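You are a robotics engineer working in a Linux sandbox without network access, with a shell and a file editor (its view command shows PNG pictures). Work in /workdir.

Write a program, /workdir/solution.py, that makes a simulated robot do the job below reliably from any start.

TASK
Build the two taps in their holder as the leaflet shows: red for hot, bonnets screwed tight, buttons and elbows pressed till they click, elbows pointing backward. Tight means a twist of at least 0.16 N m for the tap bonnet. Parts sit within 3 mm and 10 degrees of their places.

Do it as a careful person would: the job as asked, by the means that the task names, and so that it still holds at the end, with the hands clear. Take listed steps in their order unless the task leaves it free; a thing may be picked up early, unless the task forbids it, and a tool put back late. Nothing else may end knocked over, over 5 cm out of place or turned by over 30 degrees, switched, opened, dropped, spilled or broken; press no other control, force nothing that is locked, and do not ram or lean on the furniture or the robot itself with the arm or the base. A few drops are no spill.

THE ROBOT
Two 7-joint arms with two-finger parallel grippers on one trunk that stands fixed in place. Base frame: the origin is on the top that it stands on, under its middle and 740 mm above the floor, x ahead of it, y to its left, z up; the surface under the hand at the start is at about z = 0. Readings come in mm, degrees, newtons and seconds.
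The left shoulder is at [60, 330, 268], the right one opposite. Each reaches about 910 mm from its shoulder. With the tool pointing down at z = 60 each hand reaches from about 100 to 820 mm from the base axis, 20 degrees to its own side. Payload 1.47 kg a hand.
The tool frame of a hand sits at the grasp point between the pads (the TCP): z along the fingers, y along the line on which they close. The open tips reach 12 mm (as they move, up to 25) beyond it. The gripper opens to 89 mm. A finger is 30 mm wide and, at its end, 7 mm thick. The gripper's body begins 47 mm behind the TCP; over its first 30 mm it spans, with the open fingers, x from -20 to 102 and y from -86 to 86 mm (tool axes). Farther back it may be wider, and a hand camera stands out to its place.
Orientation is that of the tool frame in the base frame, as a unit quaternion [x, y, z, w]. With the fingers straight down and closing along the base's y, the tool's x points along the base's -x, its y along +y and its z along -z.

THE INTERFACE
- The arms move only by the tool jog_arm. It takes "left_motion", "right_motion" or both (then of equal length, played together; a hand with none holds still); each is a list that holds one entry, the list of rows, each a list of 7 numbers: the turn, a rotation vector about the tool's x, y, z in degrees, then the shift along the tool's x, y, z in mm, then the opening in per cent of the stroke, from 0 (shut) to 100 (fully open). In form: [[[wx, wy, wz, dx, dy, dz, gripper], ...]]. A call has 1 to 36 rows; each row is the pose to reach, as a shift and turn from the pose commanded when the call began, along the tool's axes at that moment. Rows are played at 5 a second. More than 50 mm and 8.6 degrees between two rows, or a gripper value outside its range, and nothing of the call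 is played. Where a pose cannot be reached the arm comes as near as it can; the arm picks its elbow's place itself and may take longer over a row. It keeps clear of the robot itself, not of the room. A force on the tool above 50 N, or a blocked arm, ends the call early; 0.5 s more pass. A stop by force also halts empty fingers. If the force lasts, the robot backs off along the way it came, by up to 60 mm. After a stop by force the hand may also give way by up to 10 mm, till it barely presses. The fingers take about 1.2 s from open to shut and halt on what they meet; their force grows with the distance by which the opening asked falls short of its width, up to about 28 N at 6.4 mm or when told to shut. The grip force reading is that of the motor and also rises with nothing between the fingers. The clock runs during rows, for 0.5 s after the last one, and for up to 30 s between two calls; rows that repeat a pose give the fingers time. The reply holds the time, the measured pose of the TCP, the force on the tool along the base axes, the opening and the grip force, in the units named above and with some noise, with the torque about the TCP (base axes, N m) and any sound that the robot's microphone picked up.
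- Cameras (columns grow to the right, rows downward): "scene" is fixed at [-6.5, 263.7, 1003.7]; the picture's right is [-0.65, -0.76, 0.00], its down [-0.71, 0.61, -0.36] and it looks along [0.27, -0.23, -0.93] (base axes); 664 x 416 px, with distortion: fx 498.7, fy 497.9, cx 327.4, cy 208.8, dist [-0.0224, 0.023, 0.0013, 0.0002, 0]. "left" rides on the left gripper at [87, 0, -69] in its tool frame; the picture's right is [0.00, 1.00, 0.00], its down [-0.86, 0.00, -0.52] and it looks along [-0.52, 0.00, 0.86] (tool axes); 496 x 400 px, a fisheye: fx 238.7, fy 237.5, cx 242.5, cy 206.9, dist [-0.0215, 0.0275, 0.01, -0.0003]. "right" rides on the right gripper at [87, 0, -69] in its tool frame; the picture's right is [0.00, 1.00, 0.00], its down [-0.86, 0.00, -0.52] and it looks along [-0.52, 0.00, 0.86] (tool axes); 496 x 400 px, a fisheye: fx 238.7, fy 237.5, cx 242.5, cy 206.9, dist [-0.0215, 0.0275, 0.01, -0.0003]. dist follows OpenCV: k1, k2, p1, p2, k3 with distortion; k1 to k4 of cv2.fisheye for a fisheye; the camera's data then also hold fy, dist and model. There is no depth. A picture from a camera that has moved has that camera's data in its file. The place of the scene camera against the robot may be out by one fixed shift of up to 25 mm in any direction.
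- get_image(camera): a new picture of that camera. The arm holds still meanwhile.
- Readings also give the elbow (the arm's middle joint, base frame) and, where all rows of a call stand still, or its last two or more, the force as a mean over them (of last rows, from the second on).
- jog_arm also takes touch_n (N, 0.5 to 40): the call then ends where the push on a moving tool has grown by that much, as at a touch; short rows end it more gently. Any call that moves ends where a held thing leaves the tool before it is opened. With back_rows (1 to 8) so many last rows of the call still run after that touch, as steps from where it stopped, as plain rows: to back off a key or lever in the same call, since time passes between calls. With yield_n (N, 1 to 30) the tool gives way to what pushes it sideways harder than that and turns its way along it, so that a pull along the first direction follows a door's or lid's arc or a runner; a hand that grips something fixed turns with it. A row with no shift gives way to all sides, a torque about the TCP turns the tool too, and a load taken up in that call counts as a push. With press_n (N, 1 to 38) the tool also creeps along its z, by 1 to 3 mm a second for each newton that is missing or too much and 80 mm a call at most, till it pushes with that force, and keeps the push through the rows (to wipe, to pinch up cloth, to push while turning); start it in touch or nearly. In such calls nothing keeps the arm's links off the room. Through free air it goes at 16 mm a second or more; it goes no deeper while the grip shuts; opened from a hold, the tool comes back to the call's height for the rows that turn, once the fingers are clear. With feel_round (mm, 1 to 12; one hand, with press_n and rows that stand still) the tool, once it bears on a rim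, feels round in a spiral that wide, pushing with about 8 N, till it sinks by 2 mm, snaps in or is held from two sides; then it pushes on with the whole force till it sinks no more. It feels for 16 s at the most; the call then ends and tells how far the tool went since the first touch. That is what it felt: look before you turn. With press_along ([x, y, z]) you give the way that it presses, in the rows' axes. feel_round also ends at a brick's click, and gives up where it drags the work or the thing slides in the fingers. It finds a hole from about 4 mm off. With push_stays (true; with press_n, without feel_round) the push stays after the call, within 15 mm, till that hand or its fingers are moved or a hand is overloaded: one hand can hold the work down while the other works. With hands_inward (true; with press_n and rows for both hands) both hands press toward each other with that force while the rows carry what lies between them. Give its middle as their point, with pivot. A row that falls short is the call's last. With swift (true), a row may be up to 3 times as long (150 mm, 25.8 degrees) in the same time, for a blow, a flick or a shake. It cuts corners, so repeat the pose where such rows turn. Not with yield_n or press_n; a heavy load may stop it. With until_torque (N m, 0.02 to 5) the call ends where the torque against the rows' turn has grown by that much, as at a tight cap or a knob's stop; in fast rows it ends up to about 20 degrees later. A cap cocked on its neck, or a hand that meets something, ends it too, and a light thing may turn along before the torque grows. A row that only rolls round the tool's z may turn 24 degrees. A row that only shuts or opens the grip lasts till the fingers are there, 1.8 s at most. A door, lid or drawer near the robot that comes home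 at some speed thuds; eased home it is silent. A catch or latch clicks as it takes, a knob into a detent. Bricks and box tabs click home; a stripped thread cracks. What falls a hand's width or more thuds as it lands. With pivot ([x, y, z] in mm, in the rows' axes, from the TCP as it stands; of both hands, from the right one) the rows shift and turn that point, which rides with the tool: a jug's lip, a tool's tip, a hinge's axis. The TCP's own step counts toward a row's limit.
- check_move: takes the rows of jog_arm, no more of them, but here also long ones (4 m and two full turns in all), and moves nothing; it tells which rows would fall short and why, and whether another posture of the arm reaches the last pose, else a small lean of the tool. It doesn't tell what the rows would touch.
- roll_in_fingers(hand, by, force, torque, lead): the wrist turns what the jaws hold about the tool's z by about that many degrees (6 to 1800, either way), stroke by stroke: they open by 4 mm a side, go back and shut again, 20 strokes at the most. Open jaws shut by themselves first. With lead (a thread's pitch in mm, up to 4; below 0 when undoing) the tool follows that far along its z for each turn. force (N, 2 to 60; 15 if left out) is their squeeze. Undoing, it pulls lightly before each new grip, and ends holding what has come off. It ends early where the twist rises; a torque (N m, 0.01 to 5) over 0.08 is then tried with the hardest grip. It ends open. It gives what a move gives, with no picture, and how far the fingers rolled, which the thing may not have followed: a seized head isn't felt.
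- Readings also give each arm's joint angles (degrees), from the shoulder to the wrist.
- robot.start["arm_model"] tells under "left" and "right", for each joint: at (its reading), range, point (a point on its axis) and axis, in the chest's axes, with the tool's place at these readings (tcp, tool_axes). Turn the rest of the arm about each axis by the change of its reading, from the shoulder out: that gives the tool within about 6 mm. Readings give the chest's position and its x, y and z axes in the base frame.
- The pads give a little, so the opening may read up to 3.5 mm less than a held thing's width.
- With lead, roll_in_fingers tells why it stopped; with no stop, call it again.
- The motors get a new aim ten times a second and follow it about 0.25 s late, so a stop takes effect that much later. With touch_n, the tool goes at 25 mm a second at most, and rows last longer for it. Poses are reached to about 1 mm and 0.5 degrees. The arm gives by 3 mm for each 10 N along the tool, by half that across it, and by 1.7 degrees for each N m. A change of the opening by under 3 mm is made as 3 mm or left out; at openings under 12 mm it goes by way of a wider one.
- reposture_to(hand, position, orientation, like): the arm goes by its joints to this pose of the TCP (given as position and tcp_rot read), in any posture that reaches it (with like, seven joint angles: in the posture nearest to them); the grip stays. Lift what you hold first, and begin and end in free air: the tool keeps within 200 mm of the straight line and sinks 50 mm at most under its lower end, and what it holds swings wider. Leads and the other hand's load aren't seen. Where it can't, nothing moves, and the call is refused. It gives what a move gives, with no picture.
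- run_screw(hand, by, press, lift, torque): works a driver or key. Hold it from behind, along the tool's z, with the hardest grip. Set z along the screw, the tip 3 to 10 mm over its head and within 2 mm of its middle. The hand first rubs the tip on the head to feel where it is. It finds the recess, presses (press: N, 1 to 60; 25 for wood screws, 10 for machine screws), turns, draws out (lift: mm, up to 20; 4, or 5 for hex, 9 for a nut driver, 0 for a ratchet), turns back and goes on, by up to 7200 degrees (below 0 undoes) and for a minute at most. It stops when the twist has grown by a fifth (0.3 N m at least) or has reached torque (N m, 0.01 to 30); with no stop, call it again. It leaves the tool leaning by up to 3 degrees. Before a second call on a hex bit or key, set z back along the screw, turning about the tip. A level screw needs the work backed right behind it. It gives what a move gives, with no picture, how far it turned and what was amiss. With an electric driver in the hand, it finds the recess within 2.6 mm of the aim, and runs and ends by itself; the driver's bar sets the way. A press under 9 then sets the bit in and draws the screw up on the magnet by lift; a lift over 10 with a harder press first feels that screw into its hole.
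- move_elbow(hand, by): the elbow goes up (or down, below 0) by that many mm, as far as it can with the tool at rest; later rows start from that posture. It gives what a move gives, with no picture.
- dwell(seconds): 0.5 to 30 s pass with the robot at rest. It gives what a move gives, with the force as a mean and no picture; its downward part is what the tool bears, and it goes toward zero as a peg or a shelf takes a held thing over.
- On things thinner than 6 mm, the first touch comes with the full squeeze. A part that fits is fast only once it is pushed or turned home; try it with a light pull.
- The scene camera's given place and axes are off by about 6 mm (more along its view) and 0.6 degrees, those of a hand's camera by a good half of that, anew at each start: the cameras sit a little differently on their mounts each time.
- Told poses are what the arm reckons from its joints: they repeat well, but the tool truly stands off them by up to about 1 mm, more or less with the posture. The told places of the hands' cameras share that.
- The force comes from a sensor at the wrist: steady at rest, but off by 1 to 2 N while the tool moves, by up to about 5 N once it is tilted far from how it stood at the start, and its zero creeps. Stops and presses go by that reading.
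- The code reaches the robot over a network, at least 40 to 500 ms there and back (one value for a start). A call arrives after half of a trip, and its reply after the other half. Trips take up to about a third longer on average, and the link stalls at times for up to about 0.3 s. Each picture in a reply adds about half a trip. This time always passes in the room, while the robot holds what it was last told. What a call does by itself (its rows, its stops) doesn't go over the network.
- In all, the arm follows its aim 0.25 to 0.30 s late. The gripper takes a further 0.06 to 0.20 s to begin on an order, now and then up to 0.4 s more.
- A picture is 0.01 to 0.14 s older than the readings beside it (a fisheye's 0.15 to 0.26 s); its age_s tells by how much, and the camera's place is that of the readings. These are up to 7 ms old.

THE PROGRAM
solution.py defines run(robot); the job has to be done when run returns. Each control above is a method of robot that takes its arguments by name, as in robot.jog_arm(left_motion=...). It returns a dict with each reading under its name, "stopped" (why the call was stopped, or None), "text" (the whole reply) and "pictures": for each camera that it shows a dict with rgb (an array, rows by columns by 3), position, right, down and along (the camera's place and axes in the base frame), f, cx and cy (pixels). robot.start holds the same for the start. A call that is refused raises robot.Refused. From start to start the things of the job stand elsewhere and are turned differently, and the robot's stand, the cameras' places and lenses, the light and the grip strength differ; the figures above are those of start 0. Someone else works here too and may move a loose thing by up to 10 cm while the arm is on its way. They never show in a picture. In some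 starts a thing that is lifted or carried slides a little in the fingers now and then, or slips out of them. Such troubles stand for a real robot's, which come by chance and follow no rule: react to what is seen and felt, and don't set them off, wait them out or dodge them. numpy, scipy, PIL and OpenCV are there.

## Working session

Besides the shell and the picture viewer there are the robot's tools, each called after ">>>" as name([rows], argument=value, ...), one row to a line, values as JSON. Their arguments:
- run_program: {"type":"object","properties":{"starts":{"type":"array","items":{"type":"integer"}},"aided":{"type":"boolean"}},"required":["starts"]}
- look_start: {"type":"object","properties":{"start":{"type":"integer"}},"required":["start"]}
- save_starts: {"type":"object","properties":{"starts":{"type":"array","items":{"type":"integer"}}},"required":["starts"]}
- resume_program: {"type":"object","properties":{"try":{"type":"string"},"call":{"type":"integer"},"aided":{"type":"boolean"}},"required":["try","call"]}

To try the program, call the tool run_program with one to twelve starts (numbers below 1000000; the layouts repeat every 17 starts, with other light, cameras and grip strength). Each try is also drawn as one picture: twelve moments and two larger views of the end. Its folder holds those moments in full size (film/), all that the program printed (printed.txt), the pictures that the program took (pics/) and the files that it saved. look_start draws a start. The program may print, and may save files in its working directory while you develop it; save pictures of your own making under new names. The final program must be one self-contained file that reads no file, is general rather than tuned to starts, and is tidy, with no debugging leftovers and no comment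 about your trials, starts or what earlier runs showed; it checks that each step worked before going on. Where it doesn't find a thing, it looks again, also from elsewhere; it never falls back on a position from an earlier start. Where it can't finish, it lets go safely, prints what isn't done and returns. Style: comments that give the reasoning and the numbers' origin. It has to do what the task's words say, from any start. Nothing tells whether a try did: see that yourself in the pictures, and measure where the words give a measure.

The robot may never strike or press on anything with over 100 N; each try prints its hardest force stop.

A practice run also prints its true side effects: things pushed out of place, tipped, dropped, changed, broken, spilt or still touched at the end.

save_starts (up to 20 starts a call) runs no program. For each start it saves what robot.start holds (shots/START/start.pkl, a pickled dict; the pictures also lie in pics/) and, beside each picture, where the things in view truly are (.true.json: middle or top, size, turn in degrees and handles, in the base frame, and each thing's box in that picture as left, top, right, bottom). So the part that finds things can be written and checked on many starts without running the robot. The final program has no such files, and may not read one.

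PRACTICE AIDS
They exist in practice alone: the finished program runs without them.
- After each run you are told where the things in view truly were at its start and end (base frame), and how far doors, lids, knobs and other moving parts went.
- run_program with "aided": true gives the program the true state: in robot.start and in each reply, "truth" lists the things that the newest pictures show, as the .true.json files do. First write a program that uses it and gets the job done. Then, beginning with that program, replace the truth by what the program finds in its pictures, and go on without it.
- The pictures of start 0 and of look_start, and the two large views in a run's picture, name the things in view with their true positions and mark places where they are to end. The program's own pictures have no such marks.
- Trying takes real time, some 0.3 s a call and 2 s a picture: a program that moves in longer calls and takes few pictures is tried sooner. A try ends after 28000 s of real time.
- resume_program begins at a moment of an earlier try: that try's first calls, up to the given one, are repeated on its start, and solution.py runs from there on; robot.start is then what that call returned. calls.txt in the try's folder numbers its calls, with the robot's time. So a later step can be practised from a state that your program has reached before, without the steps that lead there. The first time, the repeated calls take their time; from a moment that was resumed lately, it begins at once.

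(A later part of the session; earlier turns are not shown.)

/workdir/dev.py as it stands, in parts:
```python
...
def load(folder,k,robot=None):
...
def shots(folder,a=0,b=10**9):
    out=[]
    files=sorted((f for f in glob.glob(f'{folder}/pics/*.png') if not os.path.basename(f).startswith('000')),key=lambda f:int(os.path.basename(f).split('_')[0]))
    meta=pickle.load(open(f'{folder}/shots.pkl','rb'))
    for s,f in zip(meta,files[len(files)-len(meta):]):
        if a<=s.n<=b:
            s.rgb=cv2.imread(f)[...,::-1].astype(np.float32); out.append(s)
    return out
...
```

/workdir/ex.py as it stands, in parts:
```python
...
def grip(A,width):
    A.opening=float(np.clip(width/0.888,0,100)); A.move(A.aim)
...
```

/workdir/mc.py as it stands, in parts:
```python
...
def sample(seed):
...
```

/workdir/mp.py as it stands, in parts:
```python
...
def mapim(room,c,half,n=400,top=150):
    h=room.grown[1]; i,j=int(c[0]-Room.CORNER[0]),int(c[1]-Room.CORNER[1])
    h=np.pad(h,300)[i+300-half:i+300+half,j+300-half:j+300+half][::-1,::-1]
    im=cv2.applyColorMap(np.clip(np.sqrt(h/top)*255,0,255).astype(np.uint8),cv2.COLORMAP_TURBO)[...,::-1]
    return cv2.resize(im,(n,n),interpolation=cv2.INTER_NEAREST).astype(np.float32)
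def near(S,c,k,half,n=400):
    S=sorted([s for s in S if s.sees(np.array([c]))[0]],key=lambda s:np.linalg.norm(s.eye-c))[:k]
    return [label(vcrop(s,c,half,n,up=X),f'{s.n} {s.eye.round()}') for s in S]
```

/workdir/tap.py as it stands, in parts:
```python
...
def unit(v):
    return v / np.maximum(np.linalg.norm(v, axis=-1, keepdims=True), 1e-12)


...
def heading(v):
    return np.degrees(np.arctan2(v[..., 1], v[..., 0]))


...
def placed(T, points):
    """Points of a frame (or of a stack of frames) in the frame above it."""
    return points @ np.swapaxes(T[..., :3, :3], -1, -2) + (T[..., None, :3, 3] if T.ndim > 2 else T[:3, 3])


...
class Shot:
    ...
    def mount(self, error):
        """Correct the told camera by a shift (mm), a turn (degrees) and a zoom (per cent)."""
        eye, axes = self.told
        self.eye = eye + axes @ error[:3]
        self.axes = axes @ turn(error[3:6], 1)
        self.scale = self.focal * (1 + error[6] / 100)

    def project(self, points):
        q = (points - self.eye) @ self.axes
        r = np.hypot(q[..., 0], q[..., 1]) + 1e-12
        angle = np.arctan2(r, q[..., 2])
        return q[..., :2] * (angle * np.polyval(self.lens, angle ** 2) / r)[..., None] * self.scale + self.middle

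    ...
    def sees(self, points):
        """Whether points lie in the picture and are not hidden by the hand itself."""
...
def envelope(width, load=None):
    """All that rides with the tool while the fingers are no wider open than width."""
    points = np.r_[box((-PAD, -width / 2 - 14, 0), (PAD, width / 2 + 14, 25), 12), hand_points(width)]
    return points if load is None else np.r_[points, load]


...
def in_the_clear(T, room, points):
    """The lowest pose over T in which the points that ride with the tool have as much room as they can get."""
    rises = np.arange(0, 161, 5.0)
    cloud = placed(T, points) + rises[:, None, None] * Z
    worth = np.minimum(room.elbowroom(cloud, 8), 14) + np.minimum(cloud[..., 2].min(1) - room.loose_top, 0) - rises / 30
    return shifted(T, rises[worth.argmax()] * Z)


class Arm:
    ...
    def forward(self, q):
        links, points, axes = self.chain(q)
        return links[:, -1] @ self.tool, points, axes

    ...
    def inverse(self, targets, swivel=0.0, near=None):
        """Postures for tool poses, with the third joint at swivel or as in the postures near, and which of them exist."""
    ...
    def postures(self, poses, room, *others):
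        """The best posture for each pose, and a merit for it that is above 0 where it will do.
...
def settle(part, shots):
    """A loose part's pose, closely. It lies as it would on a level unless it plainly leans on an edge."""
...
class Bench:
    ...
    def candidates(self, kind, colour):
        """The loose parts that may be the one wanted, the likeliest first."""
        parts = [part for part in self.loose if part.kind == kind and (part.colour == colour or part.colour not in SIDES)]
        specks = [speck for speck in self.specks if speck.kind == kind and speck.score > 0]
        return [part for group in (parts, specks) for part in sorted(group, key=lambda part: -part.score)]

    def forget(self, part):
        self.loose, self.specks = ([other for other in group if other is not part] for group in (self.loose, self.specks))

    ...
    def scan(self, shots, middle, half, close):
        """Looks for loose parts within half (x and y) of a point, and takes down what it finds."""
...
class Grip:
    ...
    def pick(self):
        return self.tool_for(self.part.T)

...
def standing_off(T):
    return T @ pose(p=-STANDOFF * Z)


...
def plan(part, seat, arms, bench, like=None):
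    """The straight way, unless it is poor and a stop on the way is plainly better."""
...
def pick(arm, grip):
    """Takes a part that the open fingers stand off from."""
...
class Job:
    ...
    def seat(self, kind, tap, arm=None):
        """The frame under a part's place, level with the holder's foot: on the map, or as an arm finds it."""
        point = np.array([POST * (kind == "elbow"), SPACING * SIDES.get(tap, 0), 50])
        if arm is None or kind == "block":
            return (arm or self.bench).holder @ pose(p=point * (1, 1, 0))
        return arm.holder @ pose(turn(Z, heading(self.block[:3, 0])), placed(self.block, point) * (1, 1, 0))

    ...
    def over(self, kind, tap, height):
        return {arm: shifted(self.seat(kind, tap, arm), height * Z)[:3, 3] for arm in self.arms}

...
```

>>> run_program(starts=[204,205,206,207,208,209,210,211,212,213,214,215])

```text
start 204: the program ran to its end; ended at 671 s after 462 calls; force stops 0; side effects: none; picture: runs/037_start204/film.png
truly, at the start (base frame, mm): tap block middle [203.0, -344.0, 28.0], turned 94.0 degrees; valve seal middle [216.0, 341.0, 12.0], turned 96.0 degrees; red plunger middle [99.0, 248.0, 6.0], turned -95.0 degrees; spring middle [286.0, 367.0, 13.0], turned 94.0 degrees; brass washer middle [275.0, 285.0, 16.0], turned -90.0 degrees; valve seal middle [275.0, -133.0, 6.0], turned 34.0 degrees; blue plunger middle [318.0, 146.0, 23.0], turned 180.0 degrees; spring middle [257.0, 195.0, 13.0], turned 178.0 degrees; brass washer middle [275.0, 225.0, 16.0], turned -90.0 degrees; tap bonnet middle [311.0, -78.0, 12.0], turned -127.0 degrees; red push button middle [171.0, 428.0, 7.0], turned -128.0 degrees; red hose elbow middle [29.0, -223.0, 8.0],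 turned 50.0 degrees; tap bonnet middle [306.0, 97.0, 12.0], turned -52.0 degrees; blue push button middle [94.0, 98.0, 7.0], turned -105.0 degrees; blue hose elbow middle [409.0, -289.0, 8.0], turned 11.0 degrees; box of gloves middle [533.0, 315.0, 28.0], turned -89.0 degrees
truly, at the end (base frame, mm): tap block middle [220.0, 31.0, 38.0], turned -90.0 degrees; valve seal middle [198.0, 72.0, 44.0], turned 34.0 degrees; red plunger middle [99.0, 248.0, 6.0], turned -95.0 degrees; spring middle [286.0, 367.0, 13.0], turned 94.0 degrees; brass washer middle [275.0, 285.0, 16.0], turned -90.0 degrees; valve seal middle [198.0, -12.0, 44.0], turned 33.0 degrees; blue plunger middle [318.0, 146.0, 23.0], turned 180.0 degrees; spring middle [257.0, 195.0, 13.0], turned 178.0 degrees; brass washer middle [275.0, 225.0, 16.0], turned -90.0 degrees; tap bonnet middle [311.0, -78.0, 12.0], turned -127.0 degrees; red push button middle [171.0, 428.0, 7.0], turned -128.0 degrees; red hose elbow middle [29.0, -223.0, 8.0], turned 50.0 degrees; tap bonnet middle [306.0, 97.0, 12.0], turned -52.0 degrees; blue push button middle [94.0, 98.0, 7.0], turned -105.0 degrees; blue hose elbow middle [409.0, -289.0, 8.0], turned 11.0 degrees; filter housing middle [263.0, 492.0, 58.0], turned -90.0 degrees
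The blue tap's seal: it is no longer where it was seen.
The red tap's plunger: no way was found to take it to its place.
The red tap's plunger: no way was found to take it to its place.
The red tap's plunger: no way was found to take it to its place.
The red tap's plunger: no way was found to take it to its place.
The red tap's plunger: no way was found to take it to its place.
Stopped: the red tap's plunger could not be fitted. Not done: plunger (red), plunger (blue), spring (red), spring (blue), washer (red), washer (blue), bonnet (red), bonnet (blue), button (red), button (blue), elbow (red), elbow (blue)

start 205: the program ran to its end; ended at 2116 s after 1404 calls; force stops 0; side effects: none; picture: runs/037_start205/film.png
truly, at the start (base frame, mm): tap block middle [242.0, -196.0, 28.0], turned 63.0 degrees; valve seal middle [491.0, 382.0, 6.0], turned 63.0 degrees; red plunger middle [556.0, 248.0, 23.0], turned 177.0 degrees; spring middle [424.0, 110.0, 7.0], turned 156.0 degrees; brass washer middle [358.0, 284.0, 16.0], turned -90.0 degrees; valve seal middle [302.0, 411.0, 6.0], turned -68.0 degrees; blue plunger middle [439.0, 211.0, 29.0], turned -27.0 degrees; spring middle [404.0, 38.0, 7.0], turned -146.0 degrees; brass washer middle [358.0, 224.0, 16.0], turned -90.0 degrees; tap bonnet middle [220.0, -63.0, 12.0], turned -132.0 degrees; red push button middle [433.0, -64.0, 7.0], turned 37.0 degrees; red hose elbow middle [419.0, -207.0, 8.0], turned -111.0 degrees; tap bonnet middle [351.0, -253.0, 12.0], turned 124.0 degrees; blue push button middle [447.0, 379.0, 11.0], turned 120.0 degrees; blue hose elbow middle [211.0, -305.0, 8.0], turned 41.0 degrees; tap leaflet middle [591.0, -9.0, 133.0], turned -90.0 degrees
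truly, at the end (base frame, mm): tap block middle [320.0, 31.0, 38.0], turned -90.0 degrees; red plunger middle [299.0, 73.0, 73.0], turned 133.0 degrees; tap bonnet middle [298.0, -11.0, 68.0], turned -131.0 degrees; red push button middle [299.0, 73.0, 95.0], turned 52.0 degrees; red hose elbow middle [356.0, 73.0, 64.0], turned -89.0 degrees; tap bonnet middle [298.0, 73.0, 68.0], turned 169.0 degrees; blue push button middle [298.0, -12.0, 95.0], turned 61.0 degrees; blue hose elbow middle [356.0, -11.0, 64.0], turned -91.0 degrees; filter housing middle [268.0, 492.0, 58.0], turned -90.0 degrees; filter housing middle [363.0, 492.0, 58.0], turned -90.0 degrees; white cartridge middle [258.0, 582.0, 35.0], turned -90.0 degrees; green cartridge middle [333.0, 582.0, 35.0], turned -90.0 degrees; filter housing middle [458.0, 492.0, 58.0], turned -90.0 degrees; black cartridge middle [408.0, 582.0, 35.0], turned -90.0 degrees; flow knob middle [433.0, 647.0, 8.0], turned -90.0 degrees; check valve middle [433.0, 700.0, 9.0], turned -90.0 degrees
The blue tap's seal: it is no longer where it was seen.
Both taps are built.

start 206: the program ran to its end; ended at 2117 s after 1340 calls; force stops 0; side effects: none; picture: runs/037_start206/film.png
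truly, at the start (base frame, mm): tap block middle [176.0, -136.0, 28.0], turned 108.0 degrees; valve seal middle [202.0, 184.0, 6.0], turned -103.0 degrees; red plunger middle [89.0, 232.0, 23.0], turned -114.0 degrees; spring middle [321.0, 321.0, 13.0], turned 69.0 degrees; brass washer middle [375.0, 285.0, 16.0], turned -90.0 degrees; valve seal middle [416.0, 212.0, 12.0], turned -103.0 degrees; blue plunger middle [132.0, 92.0, 23.0], turned -48.0 degrees; spring middle [301.0, 395.0, 6.0], turned 6.0 degrees; brass washer middle [375.0, 225.0, 16.0], turned -90.0 degrees; tap bonnet middle [397.0, -198.0, 12.0], turned 127.0 degrees; red push button middle [510.0, 261.0, 7.0], turned -34.0 degrees; red hose elbow middle [316.0, -160.0, 8.0], turned 163.0 degrees; tap bonnet middle [246.0, -324.0, 12.0], turned -154.0 degrees; blue push button middle [363.0, 418.0, 7.0], turned 170.0 degrees; blue hose elbow middle [413.0, -14.0, 8.0], turned 44.0 degrees; tap leaflet middle [614.0, -28.0, 133.0], turned -88.0 degrees
truly, at the end (base frame, mm): tap block middle [320.0, 31.0, 38.0], turned -90.0 degrees; red plunger middle [298.0, 73.0, 73.0], turned -114.0 degrees; tap bonnet middle [298.0, 73.0, 68.0], turned 160.0 degrees; red push button middle [298.0, 73.0, 95.0], turned -68.0 degrees; red hose elbow middle [356.0, 73.0, 64.0], turned -89.0 degrees; tap bonnet middle [298.0, -11.0, 68.0], turned -149.0 degrees; blue push button middle [298.0, -12.0, 95.0], turned 140.0 degrees; blue hose elbow middle [356.0, -11.0, 64.0], turned -88.0 degrees; filter housing middle [268.0, 492.0, 58.0], turned -90.0 degrees; filter housing middle [363.0, 492.0, 58.0], turned -90.0 degrees; white cartridge middle [258.0, 582.0, 35.0], turned -90.0 degrees; green cartridge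 middle [333.0, 582.0, 35.0], turned -90.0 degrees; filter housing middle [458.0, 492.0, 58.0], turned -90.0 degrees; black cartridge middle [408.0, 582.0, 35.0], turned -90.0 degrees; flow knob middle [433.0, 647.0, 8.0], turned -90.0 degrees; check valve middle [433.0, 700.0, 9.0], turned -90.0 degrees
The blue tap's spring: it is no longer where it was seen.
The blue tap's bonnet: it is no longer where it was seen.
Both taps are built.

start 207: the program ran to its end; ended at 2152 s after 1209 calls; force stops 0; side effects: none; picture: runs/037_start207/film.png
truly, at the start (base frame, mm): tap block middle [201.0, -121.0, 28.0], turned 179.0 degrees; valve seal middle [161.0, 312.0, 6.0], turned 104.0 degrees; red plunger middle [431.0, 327.0, 29.0], turned -31.0 degrees; spring middle [256.0, 279.0, 13.0], turned -71.0 degrees; brass washer middle [375.0, 285.0, 16.0], turned -90.0 degrees; valve seal middle [427.0, 47.0, 6.0], turned -100.0 degrees; blue plunger middle [145.0, 86.0, 23.0], turned 102.0 degrees; spring middle [354.0, -100.0, 7.0], turned -178.0 degrees; brass washer middle [375.0, 225.0, 16.0], turned -90.0 degrees; tap bonnet middle [363.0, -170.0, 12.0], turned 49.0 degrees; red push button middle [369.0, 179.0, 10.0], turned 44.0 degrees; red hose elbow middle [471.0, -276.0, 8.0], turned -119.0 degrees; tap bonnet middle [536.0, -218.0, 12.0], turned 5.0 degrees; blue push button middle [483.0, 301.0, 7.0], turned 72.0 degrees; blue hose elbow middle [401.0, -349.0, 8.0], turned -137.0 degrees; tap leaflet middle [603.0, 38.0, 133.0], turned -85.0 degrees
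truly, at the end (base frame, mm): tap block middle [320.0, 30.0, 38.0], turned -90.0 degrees; tap bonnet middle [298.0, 72.0, 68.0], turned 81.0 degrees; red push button middle [298.0, 71.0, 95.0], turned 62.0 degrees; red hose elbow middle [356.0, 71.0, 64.0], turned -90.0 degrees; tap bonnet middle [298.0, -12.0, 68.0], turned 44.0 degrees; blue push button middle [298.0, -12.0, 95.0], turned 27.0 degrees; blue hose elbow middle [356.0, -12.0, 64.0], turned -87.0 degrees; filter housing middle [268.0, 492.0, 58.0], turned -90.0 degrees; filter housing middle [363.0, 492.0, 58.0], turned -90.0 degrees; white cartridge middle [258.0, 582.0, 35.0], turned -90.0 degrees; green cartridge middle [333.0, 582.0, 35.0], turned -90.0 degrees; filter housing middle [458.0, 492.0, 58.0], turned -90.0 degrees; black cartridge middle [408.0, 582.0, 35.0], turned -90.0 degrees; flow knob middle [433.0, 647.0, 8.0], turned -90.0 degrees; check valve middle [433.0, 700.0, 9.0], turned -90.0 degrees; filter base middle [308.0, 810.0, 29.0], turned -90.0 degrees
Both taps are built.

start 208: the program ran to its end; ended at 2419 s after 1280 calls; force stops 1, the hardest at 50 N; side effects: none; picture: runs/037_start208/film.png
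truly, at the start (base frame, mm): tap block middle [195.0, -229.0, 28.0], turned 56.0 degrees; valve seal middle [62.0, 430.0, 6.0], turned -59.0 degrees; red plunger middle [570.0, 296.0, 23.0], turned 97.0 degrees; spring middle [491.0, 295.0, 7.0], turned 32.0 degrees; brass washer middle [311.0, 324.0, 16.0], turned -84.0 degrees; valve seal middle [131.0, 92.0, 6.0], turned -120.0 degrees; blue plunger middle [403.0, 169.0, 23.0], turned -147.0 degrees; spring middle [287.0, 457.0, 7.0], turned 65.0 degrees; brass washer middle [317.0, 265.0, 16.0], turned -84.0 degrees; tap bonnet middle [76.0, 65.0, 12.0], turned 64.0 degrees; red push button middle [73.0, 190.0, 7.0], turned -140.0 degrees; red hose elbow middle [389.0, 35.0, 8.0], turned -121.0 degrees; tap bonnet middle [283.0, -23.0, 12.0], turned -29.0 degrees; blue push button middle [226.0, 268.0, 13.0], turned 29.0 degrees; blue hose elbow middle [120.0, -14.0, 8.0], turned -164.0 degrees; tap leaflet middle [558.0, 28.0, 133.0], turned -93.0 degrees
truly, at the end (base frame, mm): tap block middle [270.0, 80.0, 38.0], turned -91.0 degrees; tap bonnet middle [247.0, 38.0, 68.0], turned 47.0 degrees; red push button middle [249.0, 122.0, 95.0], turned -110.0 degrees; red hose elbow middle [306.0, 121.0, 64.0], turned -90.0 degrees; tap bonnet middle [248.0, 122.0, 68.0], turned -11.0 degrees; blue push button middle [247.0, 39.0, 95.0], turned 14.0 degrees; blue hose elbow middle [305.0, 37.0, 64.0], turned -90.0 degrees; filter housing middle [313.0, 542.0, 58.0], turned -90.0 degrees; filter housing middle [218.0, 542.0, 58.0], turned -90.0 degrees; filter housing middle [408.0, 542.0, 58.0], turned -90.0 degrees; green cartridge middle [283.0, 632.0, 35.0], turned -90.0 degrees; black cartridge middle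 [358.0, 632.0, 35.0], turned -90.0 degrees; flow knob middle [383.0, 697.0, 8.0], turned -90.0 degrees; parts board middle [284.0, 321.0, 7.0], turned -84.0 degrees; check valve middle [383.0, 750.0, 9.0], turned -90.0 degrees; box of labels middle [583.0, 575.0, 28.0], turned -87.0 degrees
The red tap's plunger: stopped (left hand): the force on the tool passed its limit at 50 N (the readings are from after the stop); the commanded pose is now the measured one.
Both taps are built.

start 209: the program ran to its end; ended at 2193 s after 1234 calls; force stops 0; side effects: none; picture: runs/037_start209/film.png
truly, at the start (base frame, mm): tap block middle [402.0, -325.0, 28.0], turned 75.0 degrees; valve seal middle [426.0, 136.0, 6.0], turned -66.0 degrees; red plunger middle [212.0, 79.0, 23.0], turned 58.0 degrees; spring middle [441.0, 219.0, 13.0], turned -130.0 degrees; brass washer middle [375.0, 285.0, 16.0], turned -90.0 degrees; valve seal middle [215.0, 2.0, 6.0], turned 161.0 degrees; blue plunger middle [486.0, 406.0, 23.0], turned 3.0 degrees; spring middle [404.0, 422.0, 7.0], turned -3.0 degrees; brass washer middle [375.0, 225.0, 16.0], turned -90.0 degrees; tap bonnet middle [150.0, 37.0, 12.0], turned -44.0 degrees; red push button middle [288.0, 172.0, 7.0], turned -68.0 degrees; red hose elbow middle [119.0, -163.0, 8.0], turned 84.0 degrees; tap bonnet middle [289.0, -191.0, 12.0], turned 138.0 degrees; blue push button middle [164.0, 277.0, 7.0], turned 107.0 degrees; blue hose elbow middle [404.0, -30.0, 8.0], turned 149.0 degrees; parts board middle [348.0, 285.0, 7.0], turned -90.0 degrees
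truly, at the end (base frame, mm): tap block middle [320.0, 30.0, 38.0], turned -90.0 degrees; tap bonnet middle [297.0, -12.0, 68.0], turned -25.0 degrees; red push button middle [298.0, 71.0, 95.0], turned -84.0 degrees; red hose elbow middle [355.0, 72.0, 64.0], turned -94.0 degrees; tap bonnet middle [298.0, 72.0, 68.0], turned 162.0 degrees; blue push button middle [298.0, -12.0, 95.0], turned 77.0 degrees; blue hose elbow middle [355.0, -12.0, 64.0], turned -92.0 degrees; filter housing middle [268.0, 492.0, 58.0], turned -90.0 degrees; filter housing middle [363.0, 492.0, 58.0], turned -90.0 degrees; white cartridge middle [258.0, 582.0, 35.0], turned -90.0 degrees; green cartridge middle [333.0, 582.0, 35.0], turned -90.0 degrees; filter housing middle [458.0, 492.0, 58.0], turned -90.0 degrees; black cartridge middle [408.0, 582.0, 35.0], turned -90.0 degrees; flow knob middle [433.0, 647.0, 8.0], turned -90.0 degrees; check valve middle [433.0, 700.0, 9.0], turned -90.0 degrees; filter base middle [308.0, 810.0, 29.0], turned -90.0 degrees
Both taps are built.

start 210: the program ran to its end; ended at 2047 s after 1260 calls; force stops 0; side effects: none; picture: runs/037_start210/film.png
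truly, at the start (base frame, mm): tap block middle [240.0, -308.0, 28.0], turned -150.0 degrees; valve seal middle [128.0, 168.0, 6.0], turned 108.0 degrees; red plunger middle [492.0, 304.0, 23.0], turned -44.0 degrees; spring middle [122.0, 134.0, 7.0], turned 103.0 degrees; brass washer middle [396.0, 176.0, 16.0], turned -89.0 degrees; valve seal middle [460.0, -113.0, 6.0], turned 103.0 degrees; blue plunger middle [242.0, 50.0, 23.0], turned -103.0 degrees; spring middle [109.0, 88.0, 7.0], turned 108.0 degrees; brass washer middle [397.0, 116.0, 16.0], turned -89.0 degrees; tap bonnet middle [289.0, -484.0, 12.0], turned -31.0 degrees; red push button middle [356.0, 87.0, 13.0], turned -12.0 degrees; red hose elbow middle [462.0, -226.0, 8.0], turned -92.0 degrees; tap bonnet middle [186.0, -67.0, 12.0], turned 74.0 degrees; blue push button middle [447.0, -21.0, 7.0], turned 90.0 degrees; blue hose elbow middle [362.0, -181.0, 8.0], turned -69.0 degrees; tap leaflet middle [620.0, -127.0, 133.0], turned -89.0 degrees
truly, at the end (base frame, mm): tap block middle [320.0, -70.0, 38.0], turned -90.0 degrees; tap bonnet middle [298.0, -112.0, 68.0], turned 44.0 degrees; red push button middle [297.0, -28.0, 95.0], turned -27.0 degrees; red hose elbow middle [356.0, -28.0, 64.0], turned -93.0 degrees; tap bonnet middle [298.0, -28.0, 68.0], turned 62.0 degrees; blue push button middle [298.0, -112.0, 95.0], turned 91.0 degrees; blue hose elbow middle [356.0, -112.0, 64.0], turned -93.0 degrees; white cartridge middle [258.0, 482.0, 35.0], turned -90.0 degrees; filter housing middle [268.0, 392.0, 58.0], turned -90.0 degrees; green cartridge middle [333.0, 482.0, 35.0], turned -90.0 degrees; filter housing middle [363.0, 392.0, 58.0], turned -90.0 degrees; black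 cartridge middle [408.0, 482.0, 35.0], turned -90.0 degrees; filter housing middle [458.0, 392.0, 58.0], turned -90.0 degrees; filter base middle [308.0, 710.0, 29.0], turned -90.0 degrees
The blue tap's seal: it is no longer where it was seen.
The blue tap's elbow: it slipped out of the fingers.
Both taps are built.

start 211: the program ran to its end; ended at 1941 s after 1229 calls; force stops 0; side effects: none; picture: runs/037_start211/film.png
truly, at the start (base frame, mm): tap block middle [386.0, -120.0, 28.0], turned -104.0 degrees; valve seal middle [438.0, 118.0, 6.0], turned -48.0 degrees; red plunger middle [506.0, 373.0, 23.0], turned 96.0 degrees; spring middle [193.0, 235.0, 7.0], turned -64.0 degrees; brass washer middle [375.0, 285.0, 16.0], turned -90.0 degrees; valve seal middle [284.0, -110.0, 6.0], turned -34.0 degrees; blue plunger middle [345.0, 415.0, 23.0], turned -144.0 degrees; spring middle [220.0, 101.0, 7.0], turned -17.0 degrees; brass washer middle [375.0, 225.0, 16.0], turned -90.0 degrees; tap bonnet middle [577.0, -319.0, 12.0], turned 111.0 degrees; red push button middle [179.0, 174.0, 7.0], turned 165.0 degrees; red hose elbow middle [289.0, -210.0, 8.0], turned -2.0 degrees; tap bonnet middle [311.0, -403.0, 12.0], turned 176.0 degrees; blue push button middle [249.0, 358.0, 13.0], turned -167.0 degrees; blue hose elbow middle [462.0, -352.0, 8.0], turned 86.0 degrees; tap leaflet middle [601.0, -30.0, 133.0], turned -96.0 degrees
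truly, at the end (base frame, mm): tap block middle [321.0, 30.0, 38.0], turned -90.0 degrees; red plunger middle [299.0, 72.0, 73.0], turned 31.0 degrees; spring middle [299.0, -11.0, 62.0], turned -81.0 degrees; brass washer middle [299.0, 73.0, 71.0], turned -141.0 degrees; blue plunger middle [299.0, -11.0, 73.0], turned 145.0 degrees; brass washer middle [299.0, -11.0, 72.0], turned -121.0 degrees; tap bonnet middle [298.0, -12.0, 68.0], turned 167.0 degrees; red push button middle [299.0, 73.0, 96.0], turned 149.0 degrees; red hose elbow middle [289.0, -210.0, 8.0], turned -2.0 degrees; tap bonnet middle [299.0, 72.0, 68.0], turned -112.0 degrees; blue push button middle [249.0, 358.0, 13.0], turned -166.0 degrees; blue hose elbow middle [462.0, -352.0, 8.0], turned 86.0 degrees; filter housing middle [268.0, 492.0, 58.0], turned -90.0 degrees; filter housing middle [363.0, 492.0, 58.0], turned -90.0 degrees; white cartridge middle [258.0, 582.0, 35.0], turned -90.0 degrees; green cartridge middle [333.0, 582.0, 35.0], turned -90.0 degrees
The red tap's bonnet: it is no longer where it was seen.
Stopped: the red tap's button could not be fitted. Not done: button (red), button (blue), elbow (red), elbow (blue)

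start 212: the program ran to its end; ended at 1880 s after 1306 calls; force stops 0; side effects: none; picture: runs/037_start212/film.png
truly, at the start (base frame, mm): tap block middle [342.0, -110.0, 28.0], turned -165.0 degrees; valve seal middle [430.0, 26.0, 6.0], turned -160.0 degrees; red plunger middle [405.0, 428.0, 23.0], turned -152.0 degrees; spring middle [317.0, 207.0, 13.0], turned 58.0 degrees; brass washer middle [366.0, 278.0, 16.0], turned -92.0 degrees; valve seal middle [437.0, 291.0, 12.0], turned -66.0 degrees; blue plunger middle [197.0, 160.0, 23.0], turned 70.0 degrees; spring middle [337.0, 340.0, 13.0], turned -135.0 degrees; brass washer middle [365.0, 218.0, 16.0], turned -92.0 degrees; tap bonnet middle [249.0, -256.0, 12.0], turned 121.0 degrees; red push button middle [467.0, 95.0, 7.0], turned -20.0 degrees; red hose elbow middle [506.0, -258.0, 8.0], turned 70.0 degrees; tap bonnet middle [428.0, -238.0, 12.0], turned -103.0 degrees; blue push button middle [295.0, 388.0, 7.0], turned -90.0 degrees; blue hose elbow middle [338.0, -267.0, 8.0], turned -79.0 degrees; tap leaflet middle [613.0, 27.0, 133.0], turned -87.0 degrees
truly, at the end (base frame, mm): tap block middle [320.0, 30.0, 38.0], turned -90.0 degrees; tap bonnet middle [298.0, -12.0, 68.0], turned 131.0 degrees; red push button middle [299.0, 72.0, 95.0], turned -35.0 degrees; red hose elbow middle [356.0, 72.0, 64.0], turned -89.0 degrees; tap bonnet middle [298.0, 72.0, 68.0], turned -64.0 degrees; blue push button middle [298.0, -13.0, 95.0], turned -113.0 degrees; blue hose elbow middle [356.0, -13.0, 64.0], turned -93.0 degrees; filter housing middle [268.0, 492.0, 58.0], turned -90.0 degrees; filter housing middle [363.0, 492.0, 58.0], turned -90.0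 degrees; white cartridge middle [258.0, 582.0, 35.0], turned -90.0 degrees; green cartridge middle [333.0, 582.0, 35.0], turned -90.0 degrees; filter housing middle [458.0, 492.0, 58.0], turned -90.0 degrees; black cartridge middle [408.0, 582.0, 35.0], turned -90.0 degrees; flow knob middle [433.0, 647.0, 8.0], turned -90.0 degrees; check valve middle [433.0, 700.0, 9.0], turned -90.0 degrees; filter base middle [308.0, 810.0, 29.0], turned -90.0 degrees
Both taps are built.

start 213: the program ran to its end; ended at 2184 s after 1165 calls; force stops 0; side effects: none; picture: runs/037_start213/film.png
truly, at the start (base frame, mm): tap block middle [193.0, -71.0, 28.0], turned -7.0 degrees; valve seal middle [421.0, 101.0, 6.0], turned 75.0 degrees; red plunger middle [210.0, 273.0, 23.0], turned 88.0 degrees; spring middle [73.0, 189.0, 7.0], turned 158.0 degrees; brass washer middle [375.0, 385.0, 16.0], turned -90.0 degrees; valve seal middle [399.0, 471.0, 12.0], turned -118.0 degrees; blue plunger middle [239.0, 192.0, 23.0], turned 96.0 degrees; spring middle [435.0, 145.0, 7.0], turned -98.0 degrees; brass washer middle [375.0, 325.0, 16.0], turned -90.0 degrees; tap bonnet middle [362.0, -99.0, 12.0], turned -15.0 degrees; red push button middle [442.0, 220.0, 7.0], turned -177.0 degrees; red hose elbow middle [385.0, -10.0, 8.0], turned -75.0 degrees; tap bonnet middle [213.0, -203.0, 12.0], turned 74.0 degrees; blue push button middle [487.0, 467.0, 7.0], turned 124.0 degrees; blue hose elbow middle [225.0, 87.0, 8.0], turned 31.0 degrees; tap leaflet middle [595.0, 98.0, 133.0], turned -88.0 degrees
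truly, at the end (base frame, mm): tap block middle [320.0, 131.0, 38.0], turned -90.0 degrees; tap bonnet middle [298.0, 173.0, 68.0], turned 14.0 degrees; red push button middle [298.0, 173.0, 95.0], turned -163.0 degrees; red hose elbow middle [356.0, 173.0, 64.0], turned -89.0 degrees; tap bonnet middle [298.0, 89.0, 68.0], turned 104.0 degrees; blue push button middle [298.0, 88.0, 95.0], turned 64.0 degrees; blue hose elbow middle [356.0, 89.0, 64.0], turned -86.0 degrees; filter housing middle [268.0, 592.0, 58.0], turned -90.0 degrees; filter housing middle [363.0, 592.0, 58.0], turned -90.0 degrees; filter housing middle [458.0, 592.0, 58.0], turned -90.0 degrees; white cartridge middle [258.0, 682.0, 35.0], turned -90.0 degrees; green cartridge middle [333.0, 682.0, 35.0], turned -90.0 degrees; black cartridge middle [408.0, 682.0, 35.0], turned -90.0 degrees; parts board middle [348.0, 385.0, 7.0], turned -90.0 degrees; check valve middle [433.0, 800.0, 9.0], turned -90.0 degrees
Both taps are built.

start 214: the program ran to its end; ended at 2186 s after 1224 calls; force stops 0; side effects: none; picture: runs/037_start214/film.png
truly, at the start (base frame, mm): tap block middle [274.0, -363.0, 28.0], turned -36.0 degrees; valve seal middle [224.0, 245.0, 12.0], turned -134.0 degrees; red plunger middle [485.0, 144.0, 23.0], turned -95.0 degrees; spring middle [120.0, 100.0, 7.0], turned -64.0 degrees; brass washer middle [325.0, 285.0, 16.0], turned -90.0 degrees; valve seal middle [177.0, 372.0, 9.0], turned -88.0 degrees; blue plunger middle [592.0, 217.0, 23.0], turned -61.0 degrees; spring middle [343.0, 99.0, 7.0], turned 87.0 degrees; brass washer middle [325.0, 225.0, 16.0], turned -90.0 degrees; tap bonnet middle [169.0, 68.0, 12.0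], turned -58.0 degrees; red hose elbow middle [316.0, -130.0, 8.0], turned -67.0 degrees; tap bonnet middle [113.0, -19.0, 12.0], turned 26.0 degrees; blue push button middle [29.0, 85.0, 7.0], turned -25.0 degrees; blue hose elbow middle [233.0, -198.0, 8.0], turned -157.0 degrees; tap leaflet middle [536.0, -103.0, 133.0], turned -90.0 degrees; box of gloves middle [583.0, 315.0, 28.0], turned -89.0 degrees
truly, at the end (base frame, mm): tap block middle [270.0, 30.0, 38.0], turned -90.0 degrees; tap bonnet middle [248.0, 72.0, 68.0], turned -73.0 degrees; red push button middle [248.0, 71.0, 95.0], turned -167.0 degrees; red hose elbow middle [306.0, 71.0, 64.0], turned -90.0 degrees; tap bonnet middle [248.0, -12.0, 68.0], turned 41.0 degrees; blue push button middle [248.0, -12.0, 95.0], turned -85.0 degrees; blue hose elbow middle [306.0, -13.0, 64.0], turned -92.0 degrees; filter housing middle [313.0, 492.0, 58.0], turned -90.0 degrees; filter housing middle [218.0, 492.0, 58.0], turned -90.0 degrees; green cartridge middle [283.0, 582.0, 35.0], turned -90.0 degrees; filter housing middle [408.0, 492.0, 58.0], turned -90.0 degrees; white cartridge middle [208.0, 582.0, 35.0], turned -90.0 degrees; black cartridge middle [358.0, 582.0, 35.0], turned -90.0 degrees; flow knob middle [383.0, 647.0, 8.0], turned -90.0 degrees; filter base middle [258.0, 810.0, 29.0], turned -90.0 degrees; parts board middle [298.0, 285.0, 7.0], turned -90.0 degrees
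Both taps are built.

start 215: the program ran to its end; ended at 1807 s after 1212 calls; force stops 0; side effects: none; picture: runs/037_start215/film.png
truly, at the start (base frame, mm): tap block middle [288.0, -307.0, 28.0], turned 96.0 degrees; valve seal middle [265.0, 163.0, 6.0], turned 71.0 degrees; red plunger middle [560.0, 348.0, 23.0], turned -152.0 degrees; spring middle [408.0, 84.0, 7.0], turned 102.0 degrees; brass washer middle [325.0, 301.0, 16.0], turned -96.0 degrees; valve seal middle [251.0, 341.0, 12.0], turned -9.0 degrees; blue plunger middle [546.0, 271.0, 23.0], turned 48.0 degrees; spring middle [380.0, 315.0, 13.0], turned -94.0 degrees; brass washer middle [319.0, 241.0, 16.0], turned -96.0 degrees; tap bonnet middle [183.0, 59.0, 12.0], turned 157.0 degrees; red push button middle [188.0, 362.0, 11.0], turned 123.0 degrees; red hose elbow middle [302.0, -126.0, 8.0], turned 127.0 degrees; tap bonnet middle [430.0, -48.0, 12.0], turned -11.0 degrees; blue push button middle [227.0, 247.0, 13.0], turned -64.0 degrees; blue hose elbow middle [168.0, -92.0, 8.0], turned -123.0 degrees; tap leaflet middle [587.0, 25.0, 133.0], turned -93.0 degrees
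truly, at the end (base frame, mm): tap block middle [320.0, 31.0, 38.0], turned -90.0 degrees; tap bonnet middle [298.0, 73.0, 68.0], turned 177.0 degrees; red push button middle [298.0, 72.0, 95.0], turned 81.0 degrees; red hose elbow middle [356.0, 72.0, 64.0], turned -92.0 degrees; tap bonnet middle [298.0, -11.0, 68.0], turned 5.0 degrees; blue push button middle [298.0, -11.0, 95.0], turned -93.0 degrees; blue hose elbow middle [356.0, -11.0, 64.0], turned -87.0 degrees; filter housing middle [268.0, 492.0, 58.0], turned -90.0 degrees; filter housing middle [363.0, 492.0, 58.0], turned -90.0 degrees; white cartridge middle [258.0, 582.0, 35.0], turned -90.0 degrees; green cartridge middle [333.0, 582.0, 35.0], turned -90.0 degrees; filter housing middle [458.0, 492.0, 58.0], turned -90.0 degrees; black cartridge middle [408.0, 582.0, 35.0], turned -90.0 degrees; flow knob middle [433.0, 647.0, 8.0], turned -90.0 degrees; check valve middle [433.0, 700.0, 9.0], turned -90.0 degrees; parts board middle [299.0, 304.0, 7.0], turned -96.0 degrees
Both taps are built.
```

```bash
cd /workdir; cp -r src src_bak6; tail -14 runs/037_start204/log.txt | cut -c1-160 | head -5; grep -A12 "==== 3" runs/037_start204/log.txt | cut -c1-160 | head -4; echo; grep -A22 "==== 11" runs/037_start211/log.txt | cut -c1-170; echo; grep -A14 "==== 3" runs/037_start208/log.txt | cut -c1-170
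```

```text
 388  look seal block [-0.4  0.5  9.9] [-0.  0.  0.] part [ -0.1 -41.4  38. ] rot [0.  0.  0.1] score 1.00  stem 
 388 ==== 3 plunger red t560 cpu46
 402  inspect left plunger [107.2 248.5   7.4] score 0.77 moved [ 1.3  0.7 -0.2] 
 402 TROUBLE in find no way was found to take it to its place
 417  inspect left plunger [108.4 249.2   7.2] score 0.77 moved [-0.2 -0.1  0. ] 
 388 ==== 3 plunger red t560 cpu46
 402  inspect left plunger [107.2 248.5   7.4] score 0.77 moved [ 1.3  0.7 -0.2] 
 402 TROUBLE in find no way was found to take it to its place
 417  inspect left plunger [108.4 249.2   7.2] score 0.77 moved [-0.2 -0.1  0. ] 

 831 ==== 11 button red t1472 cpu69
 847  inspect right button [178.6 174.9   7. ] score 0.90 moved [1.2 0.8 1.3] 
 855  picked right lean 10 w 4.5 width 23.8 grip at [-2.1  0.  21.9]
 861  in hand False w 23.8 lean 10 
 863  let go at [-1.1 42.5 89.8] F [-0.5 -0.5  3. ] w 23.8
 864    * jog_arm  snap [-0.6, 0.0, 0.6]
 879  look button block [-0.1 -0.4 10.1] [-0.  -0.1  0.3] part [-0.6 42.7 88.7] rot [0.3 0.4 0.8] score 0.89  stem 
 896  press False
 909  look button block [ 0.4 -0.  10. ] [-0.  -0.1  0.1] part [ 0.2 42.8 88.9] rot [-0.6 -0.8  0.5] score 0.90  stem 
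 926  press False
 939  look button block [ 0.6 -0.3 10. ] [-0.1 -0.1 -0. ] part [ 0.4 42.8 88.9] rot [ 0.2 -0.8  2.3] score 0.89  stem 
 956  press False
 969  look button block [ 0.6 -0.3 10.1] [ 0.1 -0.2  0.1] part [ 0.4 42.5 89. ] rot [-0.5 -0.6  0.7] score 0.88  stem 
 985  press False
 998  look button block [ 0.4 -0.4 10. ] [-0.1 -0.1  0. ] part [ 0.3 42.7 88.9] rot [-0.5 -0.6  1.2] score 0.87  stem 
1002    * jog_arm stopped in row 12 (right hand): the force on the tool changed by as mu  [-0.4, -0.4, 1.7]
1016  press False
1029  look button block [ 0.5 -0.2 10.1] [ 0.1 -0.1  0. ] part [ 0.4 42.8 89. ] rot [-0.6 -0.5  3.1] score 0.89  stem 
1033    * jog_arm stopped in row 12 (right hand): the force on the tool changed by as mu  [-0.4, -0.1, 1.7]
1047  press False
1060  look button block [ 0.6 -0.2 10.1] [ 0.  -0.1  0. ] part [ 0.4 42.3 88.9] rot [-2.4 -0.5  0.2] score 0.89  stem 
1077  press False
1090  look button block [ 0.5 -0.5 10.2] [-0.1 -0.1  0.1] part [ 0.  42.4 89.1] rot [-2.2  0.4 -0.2] score 0.82  stem 

 369 ==== 3 plunger red t670 cpu64
 388  inspect left plunger [570.4 296.1  12.7] score 0.72 moved [ 0.4 -0.5 -0.4] 
 392    * reposture_to stopped (left hand): the force on the tool passed its limit at 50 N (t  [0.7, -0.8, 0.9]
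 392 TROUBLE in reposture stopped (left hand): the force on the tool passed its limit at 50 N (the readings are from after the stop); the commanded pose is now the measur
 407  inspect left plunger [570.8 295.6  12.3] score 0.75 moved [ 0.2 -0.   0.1] 
 416  picked left lean -20 w 4.2 width 6.1 grip at [16.3  0.  29.2]
 428  in hand False w 6.1 lean -20 
 430  let go at [-0.3 41.6 50.1] F [ 0.7 -0.8  1.4] w 6.1
 445  look plunger block [-0.2  0.2  9.9] [-0.2 -0.2 -0.1] part [ 0.1 41.8 49.3] rot [-0.1  0.1 -2.9] score 0.80  stem [ 0.2 41.8 95.3]
 445 ==== 4 plunger blue t803 cpu77
 461  inspect left plunger [403.  169.3  12.7] score 0.73 moved [ 0.6 -0.2 -0.6] 
 468  picked left lean 0 w 5.0 width 6.1 grip at [ 0.1  0.  29.5]
 475  in hand False w 6.1 lean 0 
 477  let go at [ -0.2 -42.6  50.7] F [ 0.5 -0.8  1.6] w 6.1
 492  look plunger block [-0.5  0.1 10. ] [ 0.2 -0.1 -0. ] part [ -0.8 -41.5  49.1] rot [-0.1  0.2 -0. ] score 0.86  stem [ -0.6 -41.4  95.1]
```

```bash
cd /workdir && sed -n '385,398p' runs/037_start208/calls.txt; cat > e.py <<'EOF'
from mc import *
n,job=load('runs/037_start208',3); b=job.bench
S=shots('runs/037_start208',369,410)
for s in S: print(s.n,s.side,s.tool[:3,3],'yaw',round(heading(s.tool[:3,1])-90),'lean',lean(s.tool))
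part=b.candidates('plunger','red')[0]; R=plan(part,job.seat('plunger','red'),job.arms,b).grip.pick[:3,:3]
P=plan(part,job.seat('plunger','red'),job.arms,b,R); T=standing_off(P.grip.pick); print(T[:3,3],heading(T[:3,1])-90,lean(T))
room=b.room(); c=np.array([540,300,0])
ims=[mapim(room,c,200,400,300)]+near([s for s in S if s.n<=388],part.middle,3,130,400)
cv2.imwrite('v/a.png',np.concatenate([np.concatenate(ims[:2],1),np.concatenate(ims[2:4],1)])[...,::-1].clip(0,255).astype(np.uint8))
EOF
python3 e.py; ls runs/037_start208/film | head -20
```

```text
385 700.5 s reposture_to
386 702.0 s reposture_to
387 703.4 s dwell
388 703.8 s get_image
389 707.0 s jog_arm
390 708.6 s reposture_to
391 712.8 s reposture_to
392 714.3 s reposture_to
393 719.3 s reposture_to
394 720.7 s reposture_to
395 722.2 s dwell
396 722.5 s get_image
397 724.3 s reposture_to
398 725.7 s reposture_to
369 right [299.1 -52.5 130.3] yaw -28 lean 0
374 left [539.  349.5 125.7] yaw -210 lean -20
378 left [484.4 281.  104.1] yaw -170 lean 0
383 left [475.4 241.4 104. ] yaw -110 lean 20
388 left [502.4 288.3 120.1] yaw -130 lean -20
396 left [487.4 320.8 103.5] yaw -197 lean 0
400 left [504.6 377.9  91.9] yaw -197 lean 0
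403 left [529.5 358.3 122.3] yaw -197 lean -20
407 left [435.  316.1 100.7] yaw -177 lean 20
[570.4 303.8  69.8] -90.00000000000001 -10
00_0s.png
01_45s.png
02_117s.png
03_189s.png
04_311s.png
05_602s.png
06_742s.png
07_1019s.png
08_1255s.png
09_1627s.png
10_2221s.png
11_2419s.png
```

View /workdir/v/a.png

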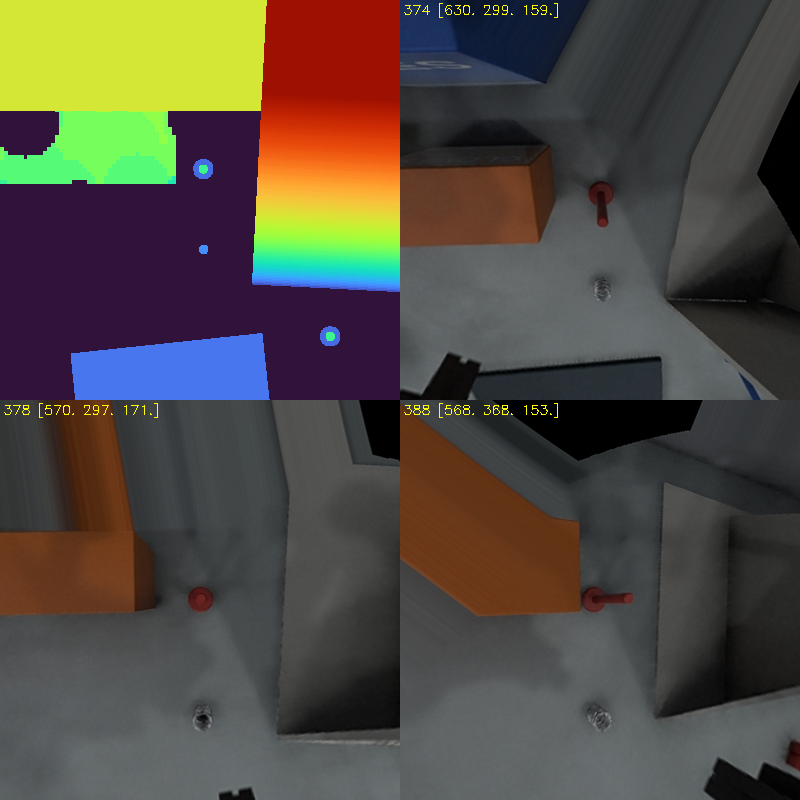

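```bash
cd /workdir && cat > e.py <<'EOF'
from mc import *
n,job=load('runs/037_start208',3); b=job.bench
S=shots('runs/037_start208',369,410); arm=job.arms[0]
part=b.candidates('plunger','red')[0]; R=plan(part,job.seat('plunger','red'),job.arms,b).grip.pick[:3,:3]
sh=[s for s in S if 374<=s.n<=388]
b.forget(part); b.scan(sh,part.middle,np.full(2,90),close=True); part=b.candidates('plunger','red')[0]; b.forget(part); part=settle(part,sh); b.loose.append(part)
P=plan(part,job.seat('plunger','red'),job.arms,b,R); goal=standing_off(P.grip.pick); print(goal[:3,3],heading(goal[:3,1])-90,lean(goal))
room=b.room(); pts=envelope(P.grip.open)
T0=sh[-1].tool; q0=arm.postures(T0[None],room)[0]; st=in_the_clear(T0,room,pts); arm.q=arm.inverse(st[None],near=q0)[0][0]
q,m=arm.postures(goal[None],room); over=in_the_clear(goal,room,pts); q=arm.inverse(over[None],q[0,2])[0][0]
r=arm.way(q,room,pts,CRUISE,0); r=[arm.q]+r
for a,c in zip(r,r[1:]):
    print('leg',a.round(),c.round())
    for qq in np.linspace(a,c,5):
        T=arm.forward(qq[None])[0][0]; cl=placed(T,pts); print('   ',T[:3,3],'cam',placed(T,CAMERA),'far',cl[cl[:,0].argmax()])
a=cv2.imread('runs/037_start208/film/06_742s.png'); print(a.shape)
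ims=[cv2.resize(a,(664,416))]+[cv2.resize(sh[0].rgb[...,::-1].astype(np.uint8),(516,416))]
cv2.imwrite('v/a.png',np.concatenate(ims,1))
EOF
python3 e.py
```

```text
[537.2 305.8  71.2] -196.88132784779717 50
leg [ -2.  12.   0. 118.  17.  64.  39.] [ -2.   1.  -0. 113.  23.  80.  30.]
    [502.4 288.3 130.1] cam [570.1 369.1 165.1] far [607.2 382.4 185.8]
    [502.1 282.  160.5] cam [571.6 361.9 193.7] far [608.8 374.9 214.6]
    [499.7 275.4 191.4] cam [571.4 354.1 222.9] far [608.6 366.5 244.1]
    [495.3 268.5 222.5] cam [569.3 345.6 252.6] far [606.4 357.5 274.2]
    [488.6 261.5 253.7] cam [565.1 336.6 282.7] far [602.2 347.7 304.7]
leg [ -2.   1.  -0. 113.  23.  80.  30.] [  -7.   -5.    3.  117.  123.   60. -122.]
    [488.6 261.5 253.7] cam [565.1 336.6 282.7] far [602.2 347.7 304.7]
    [530.2 192.8 309.3] cam [614.  254.8 347.4] far [642.7 234.8 348.6]
    [576.9 163.  385.1] cam [636.5 229.3 451.4] far [669.8 227.8 441.1]
    [619.8 174.8 462.7] cam [624.3 252.1 542.3] far [657.3 254.1 553.7]
    [651.4 221.4 524.9] cam [592.9 287.4 592.4] far [687.6 217.8 514.9]
leg [  -7.   -5.    3.  117.  123.   60. -122.] [  -5.   10.    3.  132.  145.   25. -156.]
    [651.4 221.4 524.9] cam [592.9 287.4 592.4] far [687.6 217.8 514.9]
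    [676.3 251.6 434.6] cam [616.8 303.2 513. ] far [711.1 254.8 420.3]
    [679.4 279.5 337. ] cam [626.8 315.2 428. ] far [713.8 290.6 347.9]
    [659.1 303.8 238. ] cam [621.2 323.5 340.5] far [693.7 317.5 244.1]
    [615.4 323.4 144.5] cam [599.  328.3 254.2] far [649.8 339.  145.1]
leg [  -5.   10.    3.  132.  145.   25. -156.] [   2.    5.    0.  142.  145.   20. -156.]
    [615.4 323.4 144.5] cam [599.  328.3 254.2] far [649.8 339.  145.1]
    [596.7 318.  131.7] cam [585.1 321.6 242.1] far [631.2 333.4 131. ]
    [577.4 313.3 119.4] cam [570.7 315.5 230.2] far [611.9 328.4 117.4]
    [557.5 309.2 107.6] cam [555.6 309.9 218.6] far [592.1 324.1 104.3]
    [537.2 305.8  96.2] cam [540.1 304.9 207.2] far [571.7 320.4  91.7]
(400, 640, 3)
```

View /workdir/v/a.png

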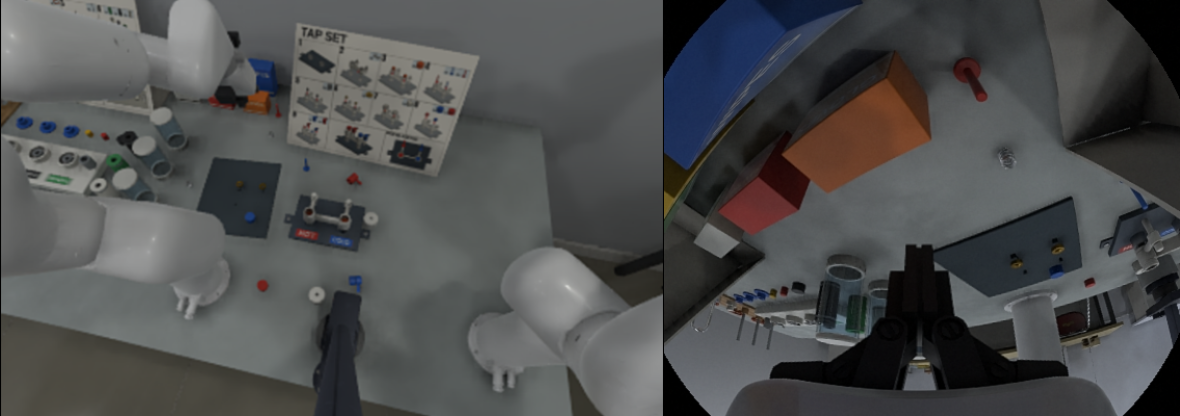

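```bash
cd /workdir && cat > e.py <<'EOF'
from mc import *
import json
def orth(run):
    n,job=load(run,3); b=job.bench; S=[s for s in shots(run,0,260)]
    for s in S: s.mount([a for a in job.arms if a.side==s.side][0].mount)
    H=b.holder; y=H[1,3]
    xs,ys=np.arange(820,560,-1.),np.arange(y+100,y-700,-2.)
    g=np.stack(np.meshgrid(xs,ys,[0.],indexing='ij'),-1)[:,:,0]; tot=np.zeros((*g.shape[:2],4))
    for s in S:
        w=s.sees(g)*np.clip(unit(s.eye-g)[...,2]-.3,0,1)**3
        tot+=w[...,None]*np.dstack([s.sample(s.project(g)),np.ones(g.shape[:2])])
    im=(tot[...,:3]/(tot[...,3:]+1e-9)*1.5).clip(0,255).astype(np.uint8).copy()
    for x in range(600,820,50): cv2.putText(im,f'-{x}',(0,820-x+4),0,.4,(255,255,0))
    cv2.putText(im,f'{run[-3:]} hx {H[0,3]:.0f} {heading(H[:3,0]):.1f}',(150,250),0,.5,(255,255,0)); return im
ims=[orth(f'runs/037_start{k}') for k in (204,208,205,210,214,215)]
cv2.imwrite('v/a.png',np.concatenate([np.concatenate(ims[:3],1),np.concatenate(ims[3:],1)])[...,::-1])
EOF
python3 e.py
```

```text
(no output)
```

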